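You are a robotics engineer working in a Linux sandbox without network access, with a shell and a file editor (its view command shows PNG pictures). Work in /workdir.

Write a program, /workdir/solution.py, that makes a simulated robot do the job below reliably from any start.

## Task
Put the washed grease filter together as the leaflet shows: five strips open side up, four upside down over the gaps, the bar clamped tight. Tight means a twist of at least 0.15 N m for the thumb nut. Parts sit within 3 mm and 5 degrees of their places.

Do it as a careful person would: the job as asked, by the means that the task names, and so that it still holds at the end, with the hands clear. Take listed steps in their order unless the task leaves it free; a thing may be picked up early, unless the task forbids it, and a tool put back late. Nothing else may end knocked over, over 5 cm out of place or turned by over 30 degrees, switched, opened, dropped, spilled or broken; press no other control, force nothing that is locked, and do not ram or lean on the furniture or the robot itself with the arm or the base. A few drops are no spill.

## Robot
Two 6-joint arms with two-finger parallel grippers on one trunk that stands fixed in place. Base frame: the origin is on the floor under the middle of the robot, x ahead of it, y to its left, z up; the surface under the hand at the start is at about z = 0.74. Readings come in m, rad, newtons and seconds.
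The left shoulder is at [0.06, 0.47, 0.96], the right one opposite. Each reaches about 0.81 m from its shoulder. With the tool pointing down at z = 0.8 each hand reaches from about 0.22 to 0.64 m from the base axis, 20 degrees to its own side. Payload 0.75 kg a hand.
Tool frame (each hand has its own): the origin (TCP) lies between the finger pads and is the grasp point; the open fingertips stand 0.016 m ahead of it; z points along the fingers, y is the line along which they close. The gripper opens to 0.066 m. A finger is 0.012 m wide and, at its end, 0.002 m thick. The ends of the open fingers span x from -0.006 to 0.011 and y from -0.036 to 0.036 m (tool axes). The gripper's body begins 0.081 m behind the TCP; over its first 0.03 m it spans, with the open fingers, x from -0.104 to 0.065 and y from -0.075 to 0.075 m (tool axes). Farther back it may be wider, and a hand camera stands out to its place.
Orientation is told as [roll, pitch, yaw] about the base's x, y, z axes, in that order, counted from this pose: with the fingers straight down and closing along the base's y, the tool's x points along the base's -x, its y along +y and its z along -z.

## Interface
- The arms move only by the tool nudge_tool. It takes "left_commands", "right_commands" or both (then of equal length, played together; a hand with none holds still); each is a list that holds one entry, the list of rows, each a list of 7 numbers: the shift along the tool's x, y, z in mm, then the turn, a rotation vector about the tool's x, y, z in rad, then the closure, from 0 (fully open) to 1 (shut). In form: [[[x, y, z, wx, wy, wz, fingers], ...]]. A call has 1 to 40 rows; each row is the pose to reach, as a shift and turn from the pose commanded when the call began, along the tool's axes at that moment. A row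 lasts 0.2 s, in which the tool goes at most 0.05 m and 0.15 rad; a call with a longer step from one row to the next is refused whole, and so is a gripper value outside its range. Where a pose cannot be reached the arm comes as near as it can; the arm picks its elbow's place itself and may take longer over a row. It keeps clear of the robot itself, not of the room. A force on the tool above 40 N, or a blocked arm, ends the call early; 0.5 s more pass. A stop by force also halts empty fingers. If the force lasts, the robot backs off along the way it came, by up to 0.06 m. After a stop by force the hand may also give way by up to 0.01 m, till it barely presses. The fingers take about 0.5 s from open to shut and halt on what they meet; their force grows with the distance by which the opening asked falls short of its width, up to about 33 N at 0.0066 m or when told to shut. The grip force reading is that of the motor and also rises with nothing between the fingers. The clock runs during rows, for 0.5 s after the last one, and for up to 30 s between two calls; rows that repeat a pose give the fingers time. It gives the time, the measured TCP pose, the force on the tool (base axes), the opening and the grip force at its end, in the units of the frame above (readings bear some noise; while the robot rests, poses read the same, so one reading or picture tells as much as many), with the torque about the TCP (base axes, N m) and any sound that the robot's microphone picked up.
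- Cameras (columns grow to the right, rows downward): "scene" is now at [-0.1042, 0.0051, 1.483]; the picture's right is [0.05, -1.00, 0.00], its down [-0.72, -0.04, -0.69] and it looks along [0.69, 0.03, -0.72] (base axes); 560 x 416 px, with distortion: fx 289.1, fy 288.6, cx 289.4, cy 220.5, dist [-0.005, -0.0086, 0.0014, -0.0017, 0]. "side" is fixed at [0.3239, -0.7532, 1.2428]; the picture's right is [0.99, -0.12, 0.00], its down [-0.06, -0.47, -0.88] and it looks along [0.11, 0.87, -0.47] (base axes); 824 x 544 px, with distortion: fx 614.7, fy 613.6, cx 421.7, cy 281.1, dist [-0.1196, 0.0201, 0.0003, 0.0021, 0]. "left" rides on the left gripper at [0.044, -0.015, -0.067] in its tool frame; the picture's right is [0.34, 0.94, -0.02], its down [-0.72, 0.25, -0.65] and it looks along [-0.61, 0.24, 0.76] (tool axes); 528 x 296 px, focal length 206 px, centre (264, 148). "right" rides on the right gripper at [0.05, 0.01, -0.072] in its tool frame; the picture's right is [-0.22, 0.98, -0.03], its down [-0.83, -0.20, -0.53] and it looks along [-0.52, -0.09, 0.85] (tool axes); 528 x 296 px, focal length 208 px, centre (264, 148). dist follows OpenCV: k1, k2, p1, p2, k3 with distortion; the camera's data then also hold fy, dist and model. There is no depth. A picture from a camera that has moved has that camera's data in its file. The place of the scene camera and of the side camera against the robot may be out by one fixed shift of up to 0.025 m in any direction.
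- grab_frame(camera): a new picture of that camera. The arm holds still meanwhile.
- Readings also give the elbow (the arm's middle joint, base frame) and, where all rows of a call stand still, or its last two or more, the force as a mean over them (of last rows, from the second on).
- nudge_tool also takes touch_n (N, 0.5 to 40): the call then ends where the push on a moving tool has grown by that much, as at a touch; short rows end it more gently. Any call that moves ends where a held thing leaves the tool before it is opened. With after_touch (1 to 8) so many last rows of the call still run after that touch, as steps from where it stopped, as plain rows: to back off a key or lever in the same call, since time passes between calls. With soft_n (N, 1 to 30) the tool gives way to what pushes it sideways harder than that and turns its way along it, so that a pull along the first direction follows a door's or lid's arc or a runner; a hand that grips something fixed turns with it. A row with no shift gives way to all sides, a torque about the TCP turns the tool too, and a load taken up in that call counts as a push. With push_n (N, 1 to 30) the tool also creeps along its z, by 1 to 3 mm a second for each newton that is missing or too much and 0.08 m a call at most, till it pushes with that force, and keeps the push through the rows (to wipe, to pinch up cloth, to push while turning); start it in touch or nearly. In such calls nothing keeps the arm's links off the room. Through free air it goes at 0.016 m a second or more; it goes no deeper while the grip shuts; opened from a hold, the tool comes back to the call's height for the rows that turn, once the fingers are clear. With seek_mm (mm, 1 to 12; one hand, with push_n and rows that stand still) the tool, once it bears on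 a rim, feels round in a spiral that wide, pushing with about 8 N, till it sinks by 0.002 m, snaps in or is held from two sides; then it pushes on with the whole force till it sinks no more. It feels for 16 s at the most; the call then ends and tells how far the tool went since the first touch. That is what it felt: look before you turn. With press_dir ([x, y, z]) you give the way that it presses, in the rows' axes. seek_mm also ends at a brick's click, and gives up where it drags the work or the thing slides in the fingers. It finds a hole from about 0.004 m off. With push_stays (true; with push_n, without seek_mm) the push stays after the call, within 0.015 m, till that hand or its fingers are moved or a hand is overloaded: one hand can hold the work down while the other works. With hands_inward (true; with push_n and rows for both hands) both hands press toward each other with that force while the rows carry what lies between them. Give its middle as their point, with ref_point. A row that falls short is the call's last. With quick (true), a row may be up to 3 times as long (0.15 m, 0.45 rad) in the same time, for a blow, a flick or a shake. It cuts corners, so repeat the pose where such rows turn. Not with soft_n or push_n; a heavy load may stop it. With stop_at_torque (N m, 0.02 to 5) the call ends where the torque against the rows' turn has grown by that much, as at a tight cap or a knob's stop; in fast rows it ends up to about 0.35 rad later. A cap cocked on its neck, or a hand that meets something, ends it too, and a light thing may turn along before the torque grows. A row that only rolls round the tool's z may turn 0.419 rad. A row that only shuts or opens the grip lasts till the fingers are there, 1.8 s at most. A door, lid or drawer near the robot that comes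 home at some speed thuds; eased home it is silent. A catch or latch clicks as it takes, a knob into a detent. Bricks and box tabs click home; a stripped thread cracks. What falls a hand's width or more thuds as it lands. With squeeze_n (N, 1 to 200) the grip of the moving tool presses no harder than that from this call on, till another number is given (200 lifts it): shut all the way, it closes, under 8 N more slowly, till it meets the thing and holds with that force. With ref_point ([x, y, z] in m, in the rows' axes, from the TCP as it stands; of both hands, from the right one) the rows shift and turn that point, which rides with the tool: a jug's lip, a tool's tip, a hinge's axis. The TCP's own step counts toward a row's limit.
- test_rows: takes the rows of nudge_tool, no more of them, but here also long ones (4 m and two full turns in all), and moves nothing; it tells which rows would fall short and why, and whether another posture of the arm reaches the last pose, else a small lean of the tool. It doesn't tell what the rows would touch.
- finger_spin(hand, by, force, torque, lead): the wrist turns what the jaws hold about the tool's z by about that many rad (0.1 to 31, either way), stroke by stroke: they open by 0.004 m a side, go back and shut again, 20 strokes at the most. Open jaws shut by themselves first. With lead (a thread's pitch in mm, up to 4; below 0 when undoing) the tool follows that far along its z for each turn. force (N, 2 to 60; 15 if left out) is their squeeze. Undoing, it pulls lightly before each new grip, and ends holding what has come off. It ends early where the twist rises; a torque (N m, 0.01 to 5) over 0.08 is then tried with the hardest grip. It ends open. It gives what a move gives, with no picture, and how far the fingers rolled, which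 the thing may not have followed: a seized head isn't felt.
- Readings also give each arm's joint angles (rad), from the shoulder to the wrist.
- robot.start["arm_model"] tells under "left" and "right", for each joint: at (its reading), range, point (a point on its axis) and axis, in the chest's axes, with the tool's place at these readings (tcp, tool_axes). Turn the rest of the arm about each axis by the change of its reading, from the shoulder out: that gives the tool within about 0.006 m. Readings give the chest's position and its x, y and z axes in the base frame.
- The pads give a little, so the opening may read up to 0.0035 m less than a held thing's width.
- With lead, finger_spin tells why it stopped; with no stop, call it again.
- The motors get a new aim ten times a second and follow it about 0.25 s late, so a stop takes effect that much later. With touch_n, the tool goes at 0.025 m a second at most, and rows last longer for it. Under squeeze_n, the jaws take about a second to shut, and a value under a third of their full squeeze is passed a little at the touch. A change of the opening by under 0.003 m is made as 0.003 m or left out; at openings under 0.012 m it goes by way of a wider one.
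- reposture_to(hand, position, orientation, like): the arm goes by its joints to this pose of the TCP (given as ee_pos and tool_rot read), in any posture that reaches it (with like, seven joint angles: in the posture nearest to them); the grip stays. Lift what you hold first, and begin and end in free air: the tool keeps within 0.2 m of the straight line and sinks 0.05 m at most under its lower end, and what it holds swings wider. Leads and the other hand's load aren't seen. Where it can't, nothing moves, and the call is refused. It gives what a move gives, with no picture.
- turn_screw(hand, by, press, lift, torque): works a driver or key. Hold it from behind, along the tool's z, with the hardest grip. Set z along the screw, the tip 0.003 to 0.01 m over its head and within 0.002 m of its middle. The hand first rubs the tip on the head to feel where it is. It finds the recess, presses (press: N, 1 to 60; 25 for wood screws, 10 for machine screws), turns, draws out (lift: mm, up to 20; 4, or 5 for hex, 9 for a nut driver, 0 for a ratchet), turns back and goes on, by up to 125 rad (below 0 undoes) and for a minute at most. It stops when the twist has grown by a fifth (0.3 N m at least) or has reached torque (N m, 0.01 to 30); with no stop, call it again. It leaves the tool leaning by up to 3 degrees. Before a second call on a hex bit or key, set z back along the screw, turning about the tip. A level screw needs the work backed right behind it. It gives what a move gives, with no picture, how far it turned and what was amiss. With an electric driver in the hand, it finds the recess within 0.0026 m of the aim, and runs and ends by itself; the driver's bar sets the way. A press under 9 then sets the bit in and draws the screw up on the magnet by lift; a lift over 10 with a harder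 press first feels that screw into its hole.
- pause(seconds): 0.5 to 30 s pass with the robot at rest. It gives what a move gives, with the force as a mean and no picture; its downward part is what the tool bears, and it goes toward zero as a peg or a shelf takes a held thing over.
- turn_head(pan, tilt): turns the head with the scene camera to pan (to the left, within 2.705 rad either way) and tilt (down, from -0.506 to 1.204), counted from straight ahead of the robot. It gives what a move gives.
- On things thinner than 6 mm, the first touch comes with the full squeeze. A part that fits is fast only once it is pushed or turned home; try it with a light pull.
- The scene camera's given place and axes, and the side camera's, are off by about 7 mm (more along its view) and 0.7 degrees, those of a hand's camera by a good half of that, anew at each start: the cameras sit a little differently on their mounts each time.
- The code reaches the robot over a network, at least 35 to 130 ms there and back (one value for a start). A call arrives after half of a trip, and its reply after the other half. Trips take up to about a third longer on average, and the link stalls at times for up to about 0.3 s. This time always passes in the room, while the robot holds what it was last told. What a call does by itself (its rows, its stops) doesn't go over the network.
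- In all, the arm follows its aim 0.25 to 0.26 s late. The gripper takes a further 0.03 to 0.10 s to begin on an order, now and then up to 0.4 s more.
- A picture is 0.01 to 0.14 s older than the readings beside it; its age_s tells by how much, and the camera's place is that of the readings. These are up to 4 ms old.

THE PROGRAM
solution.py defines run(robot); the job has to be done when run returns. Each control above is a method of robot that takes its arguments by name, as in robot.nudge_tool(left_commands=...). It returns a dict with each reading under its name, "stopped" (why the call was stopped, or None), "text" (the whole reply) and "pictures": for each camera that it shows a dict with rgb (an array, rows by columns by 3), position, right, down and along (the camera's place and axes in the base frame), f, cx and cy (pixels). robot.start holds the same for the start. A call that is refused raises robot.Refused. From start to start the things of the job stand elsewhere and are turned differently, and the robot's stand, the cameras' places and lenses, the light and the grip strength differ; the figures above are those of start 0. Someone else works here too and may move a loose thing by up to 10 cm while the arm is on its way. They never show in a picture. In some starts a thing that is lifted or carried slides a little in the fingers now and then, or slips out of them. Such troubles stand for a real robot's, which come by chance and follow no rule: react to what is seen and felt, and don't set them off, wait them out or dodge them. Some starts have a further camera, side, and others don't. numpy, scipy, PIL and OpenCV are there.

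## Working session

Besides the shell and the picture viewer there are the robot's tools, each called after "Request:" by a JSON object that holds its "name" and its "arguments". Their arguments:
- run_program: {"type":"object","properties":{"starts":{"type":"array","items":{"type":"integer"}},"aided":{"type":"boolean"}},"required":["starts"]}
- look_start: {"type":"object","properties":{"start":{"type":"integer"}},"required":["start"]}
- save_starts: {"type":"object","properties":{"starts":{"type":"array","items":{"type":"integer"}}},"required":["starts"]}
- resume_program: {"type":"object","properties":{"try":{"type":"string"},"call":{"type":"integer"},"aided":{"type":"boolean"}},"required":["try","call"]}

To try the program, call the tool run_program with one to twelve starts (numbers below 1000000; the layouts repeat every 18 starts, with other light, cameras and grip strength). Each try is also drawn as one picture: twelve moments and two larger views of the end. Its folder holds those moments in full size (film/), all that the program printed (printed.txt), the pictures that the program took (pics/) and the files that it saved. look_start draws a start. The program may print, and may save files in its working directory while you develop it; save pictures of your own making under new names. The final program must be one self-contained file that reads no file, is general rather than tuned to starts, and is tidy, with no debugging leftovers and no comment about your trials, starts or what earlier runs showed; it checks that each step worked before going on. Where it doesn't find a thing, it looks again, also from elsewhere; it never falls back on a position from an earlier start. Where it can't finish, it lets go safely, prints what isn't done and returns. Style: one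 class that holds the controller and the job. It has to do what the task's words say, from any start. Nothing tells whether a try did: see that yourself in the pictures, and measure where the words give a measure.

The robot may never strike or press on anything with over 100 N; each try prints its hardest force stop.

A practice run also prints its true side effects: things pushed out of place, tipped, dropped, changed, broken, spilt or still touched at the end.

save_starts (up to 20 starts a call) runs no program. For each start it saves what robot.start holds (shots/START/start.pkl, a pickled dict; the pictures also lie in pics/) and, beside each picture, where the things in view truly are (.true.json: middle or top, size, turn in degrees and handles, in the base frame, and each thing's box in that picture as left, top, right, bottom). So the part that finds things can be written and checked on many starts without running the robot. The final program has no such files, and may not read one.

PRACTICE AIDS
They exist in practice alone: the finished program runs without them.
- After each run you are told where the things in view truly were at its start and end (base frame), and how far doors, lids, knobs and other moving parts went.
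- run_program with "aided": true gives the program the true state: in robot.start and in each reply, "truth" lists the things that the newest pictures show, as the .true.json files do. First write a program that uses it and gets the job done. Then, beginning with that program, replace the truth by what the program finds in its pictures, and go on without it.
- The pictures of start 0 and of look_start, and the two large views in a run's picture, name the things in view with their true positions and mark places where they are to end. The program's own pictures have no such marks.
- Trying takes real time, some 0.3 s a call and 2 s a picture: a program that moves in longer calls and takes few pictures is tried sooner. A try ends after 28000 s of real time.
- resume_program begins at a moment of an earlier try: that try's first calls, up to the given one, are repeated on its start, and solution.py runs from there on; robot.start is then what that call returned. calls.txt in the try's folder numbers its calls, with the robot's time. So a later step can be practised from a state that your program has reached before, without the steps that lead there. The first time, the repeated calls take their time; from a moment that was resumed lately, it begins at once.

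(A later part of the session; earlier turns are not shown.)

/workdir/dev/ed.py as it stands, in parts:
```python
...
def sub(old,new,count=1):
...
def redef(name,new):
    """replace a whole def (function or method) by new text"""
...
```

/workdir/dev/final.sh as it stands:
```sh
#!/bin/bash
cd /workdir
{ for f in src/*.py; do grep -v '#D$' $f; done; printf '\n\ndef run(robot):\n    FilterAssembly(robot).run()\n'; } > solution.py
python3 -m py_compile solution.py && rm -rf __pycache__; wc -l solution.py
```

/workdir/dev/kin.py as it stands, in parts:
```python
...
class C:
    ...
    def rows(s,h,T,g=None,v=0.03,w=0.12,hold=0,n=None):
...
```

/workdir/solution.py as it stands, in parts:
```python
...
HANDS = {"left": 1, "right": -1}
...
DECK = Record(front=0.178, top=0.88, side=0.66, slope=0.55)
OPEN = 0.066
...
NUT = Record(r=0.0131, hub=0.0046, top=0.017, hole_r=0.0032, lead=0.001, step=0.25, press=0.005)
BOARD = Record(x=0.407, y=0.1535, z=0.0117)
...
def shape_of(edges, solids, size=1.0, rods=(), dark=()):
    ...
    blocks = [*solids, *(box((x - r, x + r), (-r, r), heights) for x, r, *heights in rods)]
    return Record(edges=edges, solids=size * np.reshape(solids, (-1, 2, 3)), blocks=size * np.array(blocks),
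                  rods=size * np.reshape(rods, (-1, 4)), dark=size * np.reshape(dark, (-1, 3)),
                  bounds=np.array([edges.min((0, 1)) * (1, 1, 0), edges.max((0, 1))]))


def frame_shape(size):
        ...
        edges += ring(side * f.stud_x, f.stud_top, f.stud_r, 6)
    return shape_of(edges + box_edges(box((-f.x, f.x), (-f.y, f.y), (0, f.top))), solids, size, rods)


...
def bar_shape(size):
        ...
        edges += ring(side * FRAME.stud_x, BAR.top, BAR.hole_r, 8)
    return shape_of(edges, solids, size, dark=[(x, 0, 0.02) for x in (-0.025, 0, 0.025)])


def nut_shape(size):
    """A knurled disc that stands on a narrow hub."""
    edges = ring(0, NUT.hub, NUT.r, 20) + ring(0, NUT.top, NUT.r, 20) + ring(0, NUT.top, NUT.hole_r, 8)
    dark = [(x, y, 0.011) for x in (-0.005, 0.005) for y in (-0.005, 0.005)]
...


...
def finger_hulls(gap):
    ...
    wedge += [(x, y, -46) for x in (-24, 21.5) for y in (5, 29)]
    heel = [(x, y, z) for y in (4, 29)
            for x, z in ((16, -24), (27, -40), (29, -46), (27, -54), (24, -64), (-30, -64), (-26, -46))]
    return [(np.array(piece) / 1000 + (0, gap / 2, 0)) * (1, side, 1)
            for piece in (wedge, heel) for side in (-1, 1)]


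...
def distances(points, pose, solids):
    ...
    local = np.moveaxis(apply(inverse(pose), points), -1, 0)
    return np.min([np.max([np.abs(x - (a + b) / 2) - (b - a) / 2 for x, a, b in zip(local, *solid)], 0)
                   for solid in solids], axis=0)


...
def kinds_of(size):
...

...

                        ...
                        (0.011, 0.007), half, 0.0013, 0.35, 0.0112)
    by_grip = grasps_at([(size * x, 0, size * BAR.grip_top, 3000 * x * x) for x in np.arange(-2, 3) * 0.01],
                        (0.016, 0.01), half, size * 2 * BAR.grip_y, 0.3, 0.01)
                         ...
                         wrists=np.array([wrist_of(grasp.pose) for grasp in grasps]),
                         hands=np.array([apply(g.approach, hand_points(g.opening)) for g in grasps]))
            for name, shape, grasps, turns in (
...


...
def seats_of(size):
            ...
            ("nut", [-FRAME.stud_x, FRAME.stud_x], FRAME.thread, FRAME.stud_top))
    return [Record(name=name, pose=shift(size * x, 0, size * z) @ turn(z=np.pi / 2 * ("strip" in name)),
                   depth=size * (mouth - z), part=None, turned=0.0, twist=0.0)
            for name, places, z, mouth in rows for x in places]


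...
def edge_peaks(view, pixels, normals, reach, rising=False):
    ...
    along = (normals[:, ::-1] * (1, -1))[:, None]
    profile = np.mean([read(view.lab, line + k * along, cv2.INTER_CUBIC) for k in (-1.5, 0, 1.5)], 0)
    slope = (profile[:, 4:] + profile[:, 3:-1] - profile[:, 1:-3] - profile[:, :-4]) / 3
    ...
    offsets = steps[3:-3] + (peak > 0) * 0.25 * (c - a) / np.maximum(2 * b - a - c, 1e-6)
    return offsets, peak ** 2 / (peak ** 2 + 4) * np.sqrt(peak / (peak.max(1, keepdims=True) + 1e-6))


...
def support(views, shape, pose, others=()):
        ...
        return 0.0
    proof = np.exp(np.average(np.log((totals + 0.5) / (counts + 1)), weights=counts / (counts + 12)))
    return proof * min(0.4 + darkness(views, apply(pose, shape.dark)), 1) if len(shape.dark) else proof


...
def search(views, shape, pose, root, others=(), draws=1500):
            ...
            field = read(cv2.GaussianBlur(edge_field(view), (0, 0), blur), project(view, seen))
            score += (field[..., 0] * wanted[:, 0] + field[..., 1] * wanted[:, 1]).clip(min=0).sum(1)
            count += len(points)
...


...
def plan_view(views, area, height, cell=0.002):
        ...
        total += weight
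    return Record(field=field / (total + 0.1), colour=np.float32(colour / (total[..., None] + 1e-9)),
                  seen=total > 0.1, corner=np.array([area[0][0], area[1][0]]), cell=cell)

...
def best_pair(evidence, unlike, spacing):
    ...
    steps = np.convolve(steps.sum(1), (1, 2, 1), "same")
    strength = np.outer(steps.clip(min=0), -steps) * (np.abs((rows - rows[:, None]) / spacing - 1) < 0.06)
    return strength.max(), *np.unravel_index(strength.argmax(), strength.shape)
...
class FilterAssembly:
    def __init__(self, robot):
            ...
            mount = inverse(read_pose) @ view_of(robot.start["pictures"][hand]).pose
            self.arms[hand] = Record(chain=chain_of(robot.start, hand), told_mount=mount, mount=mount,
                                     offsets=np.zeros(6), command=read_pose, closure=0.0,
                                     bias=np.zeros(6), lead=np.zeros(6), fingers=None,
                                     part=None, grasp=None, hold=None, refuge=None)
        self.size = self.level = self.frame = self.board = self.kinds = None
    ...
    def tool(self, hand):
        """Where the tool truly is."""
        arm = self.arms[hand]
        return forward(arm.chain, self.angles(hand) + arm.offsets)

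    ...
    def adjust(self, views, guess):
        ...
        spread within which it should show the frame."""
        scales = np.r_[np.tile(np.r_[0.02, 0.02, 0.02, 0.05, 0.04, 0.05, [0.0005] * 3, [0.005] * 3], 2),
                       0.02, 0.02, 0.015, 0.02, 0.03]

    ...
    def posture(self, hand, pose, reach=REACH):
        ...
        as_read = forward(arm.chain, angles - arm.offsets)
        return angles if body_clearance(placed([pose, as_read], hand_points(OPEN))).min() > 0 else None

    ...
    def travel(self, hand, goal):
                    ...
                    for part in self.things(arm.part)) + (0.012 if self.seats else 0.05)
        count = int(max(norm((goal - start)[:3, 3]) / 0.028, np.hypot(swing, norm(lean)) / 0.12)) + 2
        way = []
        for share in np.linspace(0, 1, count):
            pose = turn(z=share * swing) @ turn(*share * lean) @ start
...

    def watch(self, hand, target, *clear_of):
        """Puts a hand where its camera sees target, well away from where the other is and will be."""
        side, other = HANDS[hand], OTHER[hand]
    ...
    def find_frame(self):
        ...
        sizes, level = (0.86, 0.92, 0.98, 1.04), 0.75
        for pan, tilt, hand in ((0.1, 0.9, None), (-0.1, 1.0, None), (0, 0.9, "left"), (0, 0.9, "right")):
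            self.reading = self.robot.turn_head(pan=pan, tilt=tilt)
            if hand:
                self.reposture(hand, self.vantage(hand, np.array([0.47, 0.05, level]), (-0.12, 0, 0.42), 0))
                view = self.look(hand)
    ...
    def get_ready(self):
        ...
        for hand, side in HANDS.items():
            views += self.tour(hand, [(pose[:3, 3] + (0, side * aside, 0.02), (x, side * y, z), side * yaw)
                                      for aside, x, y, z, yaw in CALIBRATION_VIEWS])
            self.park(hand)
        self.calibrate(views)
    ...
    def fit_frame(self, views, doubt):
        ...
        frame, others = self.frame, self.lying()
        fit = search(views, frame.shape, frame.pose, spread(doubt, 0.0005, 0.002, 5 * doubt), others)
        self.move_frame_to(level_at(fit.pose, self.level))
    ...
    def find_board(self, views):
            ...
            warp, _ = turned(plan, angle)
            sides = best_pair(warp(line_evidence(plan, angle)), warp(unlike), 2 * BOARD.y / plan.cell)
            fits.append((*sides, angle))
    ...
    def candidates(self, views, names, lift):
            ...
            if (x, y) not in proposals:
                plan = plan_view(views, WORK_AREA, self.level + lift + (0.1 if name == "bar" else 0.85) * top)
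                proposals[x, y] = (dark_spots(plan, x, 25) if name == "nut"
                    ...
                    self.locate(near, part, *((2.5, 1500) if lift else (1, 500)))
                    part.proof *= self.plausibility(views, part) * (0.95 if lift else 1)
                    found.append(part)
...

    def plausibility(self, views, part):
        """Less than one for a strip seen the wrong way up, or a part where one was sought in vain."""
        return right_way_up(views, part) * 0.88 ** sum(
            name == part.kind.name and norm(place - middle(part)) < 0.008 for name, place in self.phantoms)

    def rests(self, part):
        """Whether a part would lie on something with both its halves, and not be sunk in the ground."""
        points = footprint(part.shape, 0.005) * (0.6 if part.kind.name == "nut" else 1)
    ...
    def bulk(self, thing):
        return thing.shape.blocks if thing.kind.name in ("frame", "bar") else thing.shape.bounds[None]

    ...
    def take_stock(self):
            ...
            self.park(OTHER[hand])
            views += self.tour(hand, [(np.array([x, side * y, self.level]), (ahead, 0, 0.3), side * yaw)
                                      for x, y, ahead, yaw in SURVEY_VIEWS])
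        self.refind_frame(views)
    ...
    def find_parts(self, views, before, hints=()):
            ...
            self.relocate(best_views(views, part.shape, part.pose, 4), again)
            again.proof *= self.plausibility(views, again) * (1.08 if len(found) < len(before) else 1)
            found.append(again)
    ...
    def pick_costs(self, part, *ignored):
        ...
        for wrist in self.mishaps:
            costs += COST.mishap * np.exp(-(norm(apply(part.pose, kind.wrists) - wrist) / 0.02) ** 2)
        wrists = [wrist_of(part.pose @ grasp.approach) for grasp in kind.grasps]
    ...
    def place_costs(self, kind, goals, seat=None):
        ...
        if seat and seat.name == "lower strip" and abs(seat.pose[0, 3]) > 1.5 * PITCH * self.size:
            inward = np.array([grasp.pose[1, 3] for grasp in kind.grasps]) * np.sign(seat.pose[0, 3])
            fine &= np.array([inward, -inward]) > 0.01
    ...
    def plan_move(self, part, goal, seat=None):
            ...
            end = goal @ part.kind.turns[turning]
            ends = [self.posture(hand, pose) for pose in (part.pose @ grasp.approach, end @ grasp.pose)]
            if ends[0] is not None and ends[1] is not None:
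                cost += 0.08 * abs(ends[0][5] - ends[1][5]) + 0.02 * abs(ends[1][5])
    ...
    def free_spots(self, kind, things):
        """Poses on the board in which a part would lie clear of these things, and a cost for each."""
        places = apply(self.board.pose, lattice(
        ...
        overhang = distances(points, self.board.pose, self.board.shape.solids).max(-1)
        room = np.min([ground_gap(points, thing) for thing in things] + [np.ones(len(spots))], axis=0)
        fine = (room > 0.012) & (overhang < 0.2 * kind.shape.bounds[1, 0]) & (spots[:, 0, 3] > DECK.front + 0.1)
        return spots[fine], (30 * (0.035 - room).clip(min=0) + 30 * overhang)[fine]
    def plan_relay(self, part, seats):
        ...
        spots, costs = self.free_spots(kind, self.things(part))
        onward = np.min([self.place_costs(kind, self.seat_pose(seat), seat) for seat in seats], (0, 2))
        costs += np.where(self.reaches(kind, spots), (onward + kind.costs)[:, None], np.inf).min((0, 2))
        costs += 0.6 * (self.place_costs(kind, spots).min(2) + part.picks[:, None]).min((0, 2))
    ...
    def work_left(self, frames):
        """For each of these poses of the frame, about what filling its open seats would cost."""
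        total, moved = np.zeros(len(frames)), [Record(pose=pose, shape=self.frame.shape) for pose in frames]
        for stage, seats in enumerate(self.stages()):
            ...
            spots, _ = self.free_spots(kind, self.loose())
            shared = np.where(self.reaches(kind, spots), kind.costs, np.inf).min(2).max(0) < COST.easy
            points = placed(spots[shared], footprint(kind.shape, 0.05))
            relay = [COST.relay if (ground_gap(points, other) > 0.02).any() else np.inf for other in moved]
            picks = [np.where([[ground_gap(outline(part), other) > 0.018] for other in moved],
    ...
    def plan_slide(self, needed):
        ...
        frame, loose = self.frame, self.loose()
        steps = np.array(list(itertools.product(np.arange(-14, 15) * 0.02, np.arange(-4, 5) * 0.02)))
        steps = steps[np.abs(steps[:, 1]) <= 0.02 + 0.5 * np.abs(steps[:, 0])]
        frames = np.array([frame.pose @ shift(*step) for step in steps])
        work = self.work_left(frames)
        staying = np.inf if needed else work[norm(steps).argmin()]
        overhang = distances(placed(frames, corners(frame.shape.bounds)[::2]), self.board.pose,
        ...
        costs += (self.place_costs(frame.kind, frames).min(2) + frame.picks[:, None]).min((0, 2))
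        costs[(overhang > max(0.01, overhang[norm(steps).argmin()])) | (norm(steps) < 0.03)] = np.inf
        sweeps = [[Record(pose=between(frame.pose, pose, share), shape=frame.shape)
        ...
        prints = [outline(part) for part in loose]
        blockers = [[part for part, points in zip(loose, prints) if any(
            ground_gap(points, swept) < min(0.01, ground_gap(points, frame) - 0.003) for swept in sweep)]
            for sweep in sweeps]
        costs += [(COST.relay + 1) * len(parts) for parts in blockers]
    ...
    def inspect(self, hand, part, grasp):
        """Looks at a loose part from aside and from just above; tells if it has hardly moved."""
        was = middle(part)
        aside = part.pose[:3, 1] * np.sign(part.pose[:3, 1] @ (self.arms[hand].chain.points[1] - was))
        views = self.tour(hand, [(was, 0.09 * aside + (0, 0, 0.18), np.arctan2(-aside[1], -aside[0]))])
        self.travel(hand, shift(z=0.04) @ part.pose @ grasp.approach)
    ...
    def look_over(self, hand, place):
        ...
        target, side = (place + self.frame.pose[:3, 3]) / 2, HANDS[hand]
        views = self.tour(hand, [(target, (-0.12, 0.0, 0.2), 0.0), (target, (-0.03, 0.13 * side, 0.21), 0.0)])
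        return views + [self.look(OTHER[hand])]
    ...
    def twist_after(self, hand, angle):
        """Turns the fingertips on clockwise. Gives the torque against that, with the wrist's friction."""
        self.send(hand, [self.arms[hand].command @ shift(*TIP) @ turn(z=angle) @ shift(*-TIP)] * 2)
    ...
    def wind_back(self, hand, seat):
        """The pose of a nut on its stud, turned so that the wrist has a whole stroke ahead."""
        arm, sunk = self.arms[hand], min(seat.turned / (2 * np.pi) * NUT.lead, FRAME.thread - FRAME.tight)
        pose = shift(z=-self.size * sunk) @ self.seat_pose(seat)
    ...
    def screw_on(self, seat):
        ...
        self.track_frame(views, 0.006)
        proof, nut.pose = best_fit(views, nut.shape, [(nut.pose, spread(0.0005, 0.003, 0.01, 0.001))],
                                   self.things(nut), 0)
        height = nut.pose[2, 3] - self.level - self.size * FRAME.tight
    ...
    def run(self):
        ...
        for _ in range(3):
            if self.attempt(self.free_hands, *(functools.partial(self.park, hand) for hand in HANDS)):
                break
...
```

```bash
cd /workdir; cp solution.py /tmp/before.py; python3 - <<'E'
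import sys; sys.path.insert(0,'dev')
from ed import *
import glob
def brk(head, tail):
    """break the one line holding head+' '+tail before tail, aligned to the open bracket"""
    hits=[]
    for f in glob.glob('src/*.py'):
        s=open(f).read(); i=s.find(head+' '+tail)
        if i>=0: assert s.count(head+' '+tail)==1,(head,tail); hits.append((f,s,i+len(head)))
    assert len(hits)==1,(head,tail,len(hits))
    f,s,i=hits[0]; depth=0; j=i
    while True:
        j-=1
        if s[j] in ')]}': depth+=1
        if s[j] in '([{':
            if depth==0: break
            depth-=1
        assert i-j<400,(head,tail)
    col=j-s.rfind('\n',0,j)
    open(f,'w').write(s[:i]+'\n'+' '*col+s[i+1:])
sub('''    return Record(edges=edges, solids=size * np.reshape(solids, (-1, 2, 3)), blocks=size * np.array(blocks),
                  rods=size * np.reshape(rods, (-1, 4)), dark=size * np.reshape(dark, (-1, 3)),
''','''    return Record(edges=edges, solids=size * np.reshape(solids, (-1, 2, 3)),
                  rods=size * np.reshape(rods, (-1, 4)), dark=size * np.reshape(dark, (-1, 3)),
                  blocks=size * np.array(blocks),
''')
sub('''    return shape_of(edges + box_edges(box((-f.x, f.x), (-f.y, f.y), (0, f.top))), solids, size, rods)''',
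'''    edges += box_edges(box((-f.x, f.x), (-f.y, f.y), (0, f.top)))
    return shape_of(edges, solids, size, rods)''')
sub(''' + ring(0, NUT.top, NUT.hole_r, 8)''','''
    edges += ring(0, NUT.top, NUT.hole_r, 8)''')
sub('''    heel = [(x, y, z) for y in (4, 29)
            for x, z in ((16, -24), (27, -40), (29, -46), (27, -54), (24, -64), (-30, -64), (-26, -46))]
''','''    profile = ((16, -24), (27, -40), (29, -46), (27, -54), (24, -64), (-30, -64), (-26, -46))
    heel = [(x, y, z) for y in (4, 29) for x, z in profile]
''')
sub('''    return np.min([np.max([np.abs(x - (a + b) / 2) - (b - a) / 2 for x, a, b in zip(local, *solid)], 0)
                   for solid in solids], axis=0)''','''    outside = [[np.abs(x - (a + b) / 2) - (b - a) / 2 for x, a, b in zip(local, *solid)]
               for solid in solids]
    return np.min([np.max(sides, axis=0) for sides in outside], axis=0)''')
sub('''    outside = [[np.abs(x - (a + b) / 2) - (b - a) / 2 for x, a, b in zip(local, *solid)]
               for solid in solids]''','''    outside = ([np.abs(x - (a + b) / 2) - (b - a) / 2 for x, a, b in zip(local, *solid)]
               for solid in solids)''')
brk('3000 * x * x)','for x in')
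brk('hand_points(g.opening))','for g in grasps')
sub('''    return [Record(name=name, pose=shift(size * x, 0, size * z) @ turn(z=np.pi / 2 * ("strip" in name)),
                   depth=size * (mouth - z), part=None, turned=0.0, twist=0.0)''','''    return [Record(name=name, depth=size * (mouth - z), part=None, turned=0.0, twist=0.0,
                   pose=shift(size * x, 0, size * z) @ turn(z=np.pi / 2 * ("strip" in name)))''')
brk('cv2.INTER_CUBIC)','for k in (-1.5')
sub('''    return offsets, peak ** 2 / (peak ** 2 + 4) * np.sqrt(peak / (peak.max(1, keepdims=True) + 1e-6))''',
'''    share = peak / (peak.max(1, keepdims=True) + 1e-6)
    return offsets, peak ** 2 / (peak ** 2 + 4) * np.sqrt(share)''')
sub('''    proof = np.exp(np.average(np.log((totals + 0.5) / (counts + 1)), weights=counts / (counts + 12)))
    return proof * min(0.4 + darkness(views, apply(pose, shape.dark)), 1) if len(shape.dark) else proof''',
'''    clearness = (totals + 0.5) / (counts + 1)
    proof = np.exp(np.average(np.log(clearness), weights=counts / (counts + 12)))
    if len(shape.dark):
        proof *= min(0.4 + darkness(views, apply(pose, shape.dark)), 1)
    return proof''')
sub('''            score += (field[..., 0] * wanted[:, 0] + field[..., 1] * wanted[:, 1]).clip(min=0).sum(1)''',
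'''            agreement = field[..., 0] * wanted[:, 0] + field[..., 1] * wanted[:, 1]
            score += agreement.clip(min=0).sum(1)''')
sub('''    return Record(field=field / (total + 0.1), colour=np.float32(colour / (total[..., None] + 1e-9)),
                  seen=total > 0.1, corner=np.array([area[0][0], area[1][0]]), cell=cell)''',
'''    colour = np.float32(colour / (total[..., None] + 1e-9))
    return Record(field=field / (total + 0.1), colour=colour, seen=total > 0.1,
                  corner=np.array([area[0][0], area[1][0]]), cell=cell)''')
sub('''    strength = np.outer(steps.clip(min=0), -steps) * (np.abs((rows - rows[:, None]) / spacing - 1) < 0.06)''',
'''    well_spaced = np.abs((rows - rows[:, None]) / spacing - 1) < 0.06
    strength = np.outer(steps.clip(min=0), -steps) * well_spaced''')
sub('''Record(chain=chain_of(robot.start, hand), told_mount=mount, mount=mount,
                                     offsets=np.zeros(6), command=read_pose, closure=0.0,
                                     bias=np.zeros(6), lead=np.zeros(6), fingers=None,
                                     part=None, grasp=None, hold=None, refuge=None)''','''Record(
                chain=chain_of(robot.start, hand), offsets=np.zeros(6),
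                told_mount=mount, mount=mount, fingers=None,
                command=read_pose, closure=0.0, bias=np.zeros(6), lead=np.zeros(6),
                part=None, grasp=None, hold=None, refuge=None)''')
sub('''        scales = np.r_[np.tile(np.r_[0.02, 0.02, 0.02, 0.05, 0.04, 0.05, [0.0005] * 3, [0.005] * 3], 2),
                       0.02, 0.02, 0.015, 0.02, 0.03]''','''        per_arm = np.r_[0.02, 0.02, 0.02, 0.05, 0.04, 0.05, [0.0005] * 3, [0.005] * 3]
        scales = np.r_[per_arm, per_arm, 0.02, 0.02, 0.015, 0.02, 0.03]''')
sub('''        return angles if body_clearance(placed([pose, as_read], hand_points(OPEN))).min() > 0 else None''',
'''        room = body_clearance(placed([pose, as_read], hand_points(OPEN))).min()
        return angles if room > 0 else None''')
sub('''        count = int(max(norm((goal - start)[:3, 3]) / 0.028, np.hypot(swing, norm(lean)) / 0.12)) + 2
        way = []
        for share in np.linspace(0, 1, count):''','''        steps = max(norm((goal - start)[:3, 3]) / 0.028, np.hypot(swing, norm(lean)) / 0.12)
        way = []
        for share in np.linspace(0, 1, int(steps) + 2):''')
sub("Puts a hand where its camera sees target, well away from where the other is and will be.","Puts a hand where its camera sees target, away from where the other is and will be.")
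sub('''        for pan, tilt, hand in ((0.1, 0.9, None), (-0.1, 1.0, None), (0, 0.9, "left"), (0, 0.9, "right")):''',
'''        looks = ((0.1, 0.9, None), (-0.1, 1.0, None), (0, 0.9, "left"), (0, 0.9, "right"))
        for pan, tilt, hand in looks:''')
sub('''                self.reposture(hand, self.vantage(hand, np.array([0.47, 0.05, level]), (-0.12, 0, 0.42), 0))''',
'''                aim = np.r_[np.mean(WORK_AREA, axis=1), level]
                self.reposture(hand, self.vantage(hand, aim, (-0.1, 0, 0.42), 0))''')
sub('''            views += self.tour(hand, [(pose[:3, 3] + (0, side * aside, 0.02), (x, side * y, z), side * yaw)
                                      for aside, x, y, z, yaw in CALIBRATION_VIEWS])''','''            views += self.tour(hand, [
                (pose[:3, 3] + (0, side * aside, 0.02), (x, side * y, z), side * yaw)
                for aside, x, y, z, yaw in CALIBRATION_VIEWS])''')
sub('''        fit = search(views, frame.shape, frame.pose, spread(doubt, 0.0005, 0.002, 5 * doubt), others)''','''        root = spread(doubt, 0.0005, 0.002, 5 * doubt)
        fit = search(views, frame.shape, frame.pose, root, others)''')
brk('angle)), warp(unlike),','2 * BOARD.y')
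sub('''                plan = plan_view(views, WORK_AREA, self.level + lift + (0.1 if name == "bar" else 0.85) * top)''',
'''                rim = (0.1 if name == "bar" else 0.85) * top
                plan = plan_view(views, WORK_AREA, self.level + lift + rim)''')
redef('plausibility','''    def plausibility(self, views, part):
        """Under one for a strip seen the wrong way up, or a part where one was sought in vain."""
        misses = sum(name == part.kind.name and norm(place - middle(part)) < 0.008
                     for name, place in self.phantoms)
        return right_way_up(views, part) * 0.88 ** misses
''')
sub("Whether a part would lie on something with both its halves, and not be sunk in the ground.","Whether a part would lie on something with both halves, and isn't sunk in the ground.")
sub('''        return thing.shape.blocks if thing.kind.name in ("frame", "bar") else thing.shape.bounds[None]''',
'''        shape = thing.shape
        return shape.blocks if thing.kind.name in ("frame", "bar") else shape.bounds[None]''')
sub('''            views += self.tour(hand, [(np.array([x, side * y, self.level]), (ahead, 0, 0.3), side * yaw)
                                      for x, y, ahead, yaw in SURVEY_VIEWS])''','''            views += self.tour(hand, [(np.r_[x, side * y, self.level], (ahead, 0, 0.3), side * yaw)
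                                      for x, y, ahead, yaw in SURVEY_VIEWS])''')
sub('''            again.proof *= self.plausibility(views, again) * (1.08 if len(found) < len(before) else 1)''',
'''            bonus = 1.08 if len(found) < len(before) else 1
            again.proof *= bonus * self.plausibility(views, again)''')
sub('''            costs += COST.mishap * np.exp(-(norm(apply(part.pose, kind.wrists) - wrist) / 0.02) ** 2)''',
'''            apart = norm(apply(part.pose, kind.wrists) - wrist)
            costs += COST.mishap * np.exp(-(apart / 0.02) ** 2)''')
sub('''            inward = np.array([grasp.pose[1, 3] for grasp in kind.grasps]) * np.sign(seat.pose[0, 3])''',
'''            inward = np.array([g.pose[1, 3] for g in kind.grasps]) * np.sign(seat.pose[0, 3])''')
sub('''            ends = [self.posture(hand, pose) for pose in (part.pose @ grasp.approach, end @ grasp.pose)]''',
'''            ends = [self.posture(hand, pose)
                    for pose in (part.pose @ grasp.approach, end @ grasp.pose)]''')
sub("Poses on the board in which a part would lie clear of these things, and a cost for each.","Poses on the board in which a part lies clear of these things, and a cost for each.")
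sub('''        room = np.min([ground_gap(points, thing) for thing in things] + [np.ones(len(spots))], axis=0)
        fine = (room > 0.012) & (overhang < 0.2 * kind.shape.bounds[1, 0]) & (spots[:, 0, 3] > DECK.front + 0.1)''',
'''        room = np.min([ground_gap(points, thing) for thing in things] + [np.ones(len(spots))], 0)
        fine = (room > 0.012) & (overhang < 0.2 * kind.shape.bounds[1, 0])
        fine &= spots[:, 0, 3] > DECK.front + 0.1''')
sub('''        onward = np.min([self.place_costs(kind, self.seat_pose(seat), seat) for seat in seats], (0, 2))
        costs += np.where(self.reaches(kind, spots), (onward + kind.costs)[:, None], np.inf).min((0, 2))''',
'''        onward = [self.place_costs(kind, self.seat_pose(seat), seat) for seat in seats]
        onward = np.min(onward, (0, 2)) + kind.costs
        costs += np.where(self.reaches(kind, spots), onward[:, None], np.inf).min((0, 2))''')
sub('''        total, moved = np.zeros(len(frames)), [Record(pose=pose, shape=self.frame.shape) for pose in frames]''',
'''        total = np.zeros(len(frames))
        moved = [Record(pose=pose, shape=self.frame.shape) for pose in frames]''')
sub('''            shared = np.where(self.reaches(kind, spots), kind.costs, np.inf).min(2).max(0) < COST.easy''',
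'''            shared = (self.reaches(kind, spots) & (kind.costs < COST.easy)).any(2).all(0)''')
brk('.any() else np.inf','for other in moved')
sub('''np.array(list(itertools.product(np.arange(-14, 15) * 0.02, np.arange(-4, 5) * 0.02)))''','''0.02 * np.array(list(itertools.product(range(-14, 15), range(-4, 5))))''')
sub('''        costs[(overhang > max(0.01, overhang[norm(steps).argmin()])) | (norm(steps) < 0.03)] = np.inf''',
'''        costs[(overhang > max(0.01, overhang[here])) | (norm(steps) < 0.03)] = np.inf''')
sub('''        work = self.work_left(frames)
        staying = np.inf if needed else work[norm(steps).argmin()]''','''        work, here = self.work_left(frames), norm(steps).argmin()
        staying = np.inf if needed else work[here]''')
sub('''        blockers = [[part for part, points in zip(loose, prints) if any(
            ground_gap(points, swept) < min(0.01, ground_gap(points, frame) - 0.003) for swept in sweep)]
            for sweep in sweeps]''','''        margins = [min(0.01, ground_gap(points, frame) - 0.003) for points in prints]
        blockers = [[part for part, points, margin in zip(loose, prints, margins)
                     if any(ground_gap(points, swept) < margin for swept in sweep)]
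                    for sweep in sweeps]''')
sub('''        was = middle(part)
        aside = part.pose[:3, 1] * np.sign(part.pose[:3, 1] @ (self.arms[hand].chain.points[1] - was))
        views = self.tour(hand, [(was, 0.09 * aside + (0, 0, 0.18), np.arctan2(-aside[1], -aside[0]))])''',
'''        was, shoulder = middle(part), self.arms[hand].chain.points[1]
        aside = part.pose[:3, 1] * np.sign(part.pose[:3, 1] @ (shoulder - was))
        yaw = np.arctan2(-aside[1], -aside[0])
        views = self.tour(hand, [(was, 0.09 * aside + (0, 0, 0.18), yaw)])''')
brk('(-0.12, 0.0, 0.2), 0.0),','(target, (-0.03')
sub("Turns the fingertips on clockwise. Gives the torque against that, with the wrist's friction.","Turns the fingertips on clockwise. Gives the torque against that, friction included.")
sub('''        arm, sunk = self.arms[hand], min(seat.turned''','''        arm = self.arms[hand]
        sunk = min(seat.turned''')
sub('''        proof, nut.pose = best_fit(views, nut.shape, [(nut.pose, spread(0.0005, 0.003, 0.01, 0.001))],
                                   self.things(nut), 0)''','''        guess = nut.pose, spread(0.0005, 0.003, 0.01, 0.001)
        proof, nut.pose = best_fit(views, nut.shape, [guess], self.things(nut), 0)''')
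sub('''            if self.attempt(self.free_hands, *(functools.partial(self.park, hand) for hand in HANDS)):''','''            if self.attempt(self.free_hands, self.park_both):''')
sub('''    def watch(self''','''    def park_both(self):
        for hand in HANDS:
            self.park(hand)

    def watch(self''')
E
dev/final.sh; awk 'length>100{print FNR": "$0}' solution.py
cat > dev/lint.py <<'E'
import ast,re,collections,builtins
s=open('/workdir/solution.py').read(); t=ast.parse(s)
w=collections.Counter(re.findall(r'\w+',s))
for n in ast.walk(t):
    if isinstance(n,ast.FunctionDef):
        if w[n.name]<2: print('unused def',n.name)
        st={x.id for x in ast.walk(n) if isinstance(x,ast.Name) and isinstance(x.ctx,ast.Store)}|{a.arg for a in n.args.args}
        ld={x.id for x in ast.walk(n) if isinstance(x,ast.Name) and isinstance(x.ctx,ast.Load)}
        if st-ld-{'_'}: print(n.name,'unused',st-ld-{'_'})
    if isinstance(n,ast.keyword) and n.arg and w[n.arg]<2: print('kw',n.arg)
G={x.id for n in t.body if isinstance(n,ast.Assign) for x in n.targets}|{n.name for n in t.body if hasattr(n,'name')}|{(a.asname or a.name) for n in t.body if hasattr(n,'names') for a in n.names}
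for g in G:
    if w[g]<2: print('unused',g)
for n in [m for c in t.body for m in (c.body if isinstance(c,ast.ClassDef) else [c]) if isinstance(m,ast.FunctionDef)]:
    st={x.id for x in ast.walk(n) if isinstance(x,ast.Name) and isinstance(x.ctx,ast.Store)}|{x.arg for x in ast.walk(n) if isinstance(x,ast.arg)}|{x.name for x in ast.walk(n) if isinstance(x,(ast.FunctionDef,ast.ExceptHandler))}
    u={x.id for x in ast.walk(n) if isinstance(x,ast.Name)}-st-G-set(dir(builtins))
    if u: print(n.name,'UNDEFINED',u)
E
python3 dev/lint.py | tr '\n' ';'
```

```text
2003 solution.py
unused def __init__;nearest_hand unused {'self'};spot_frame unused {'self'};bulk unused {'self'};kw borderMode;kw flags;kw ftol;kw max_nfev;kw push_n;kw seek_mm;kw keepdims;kw reverse;
```

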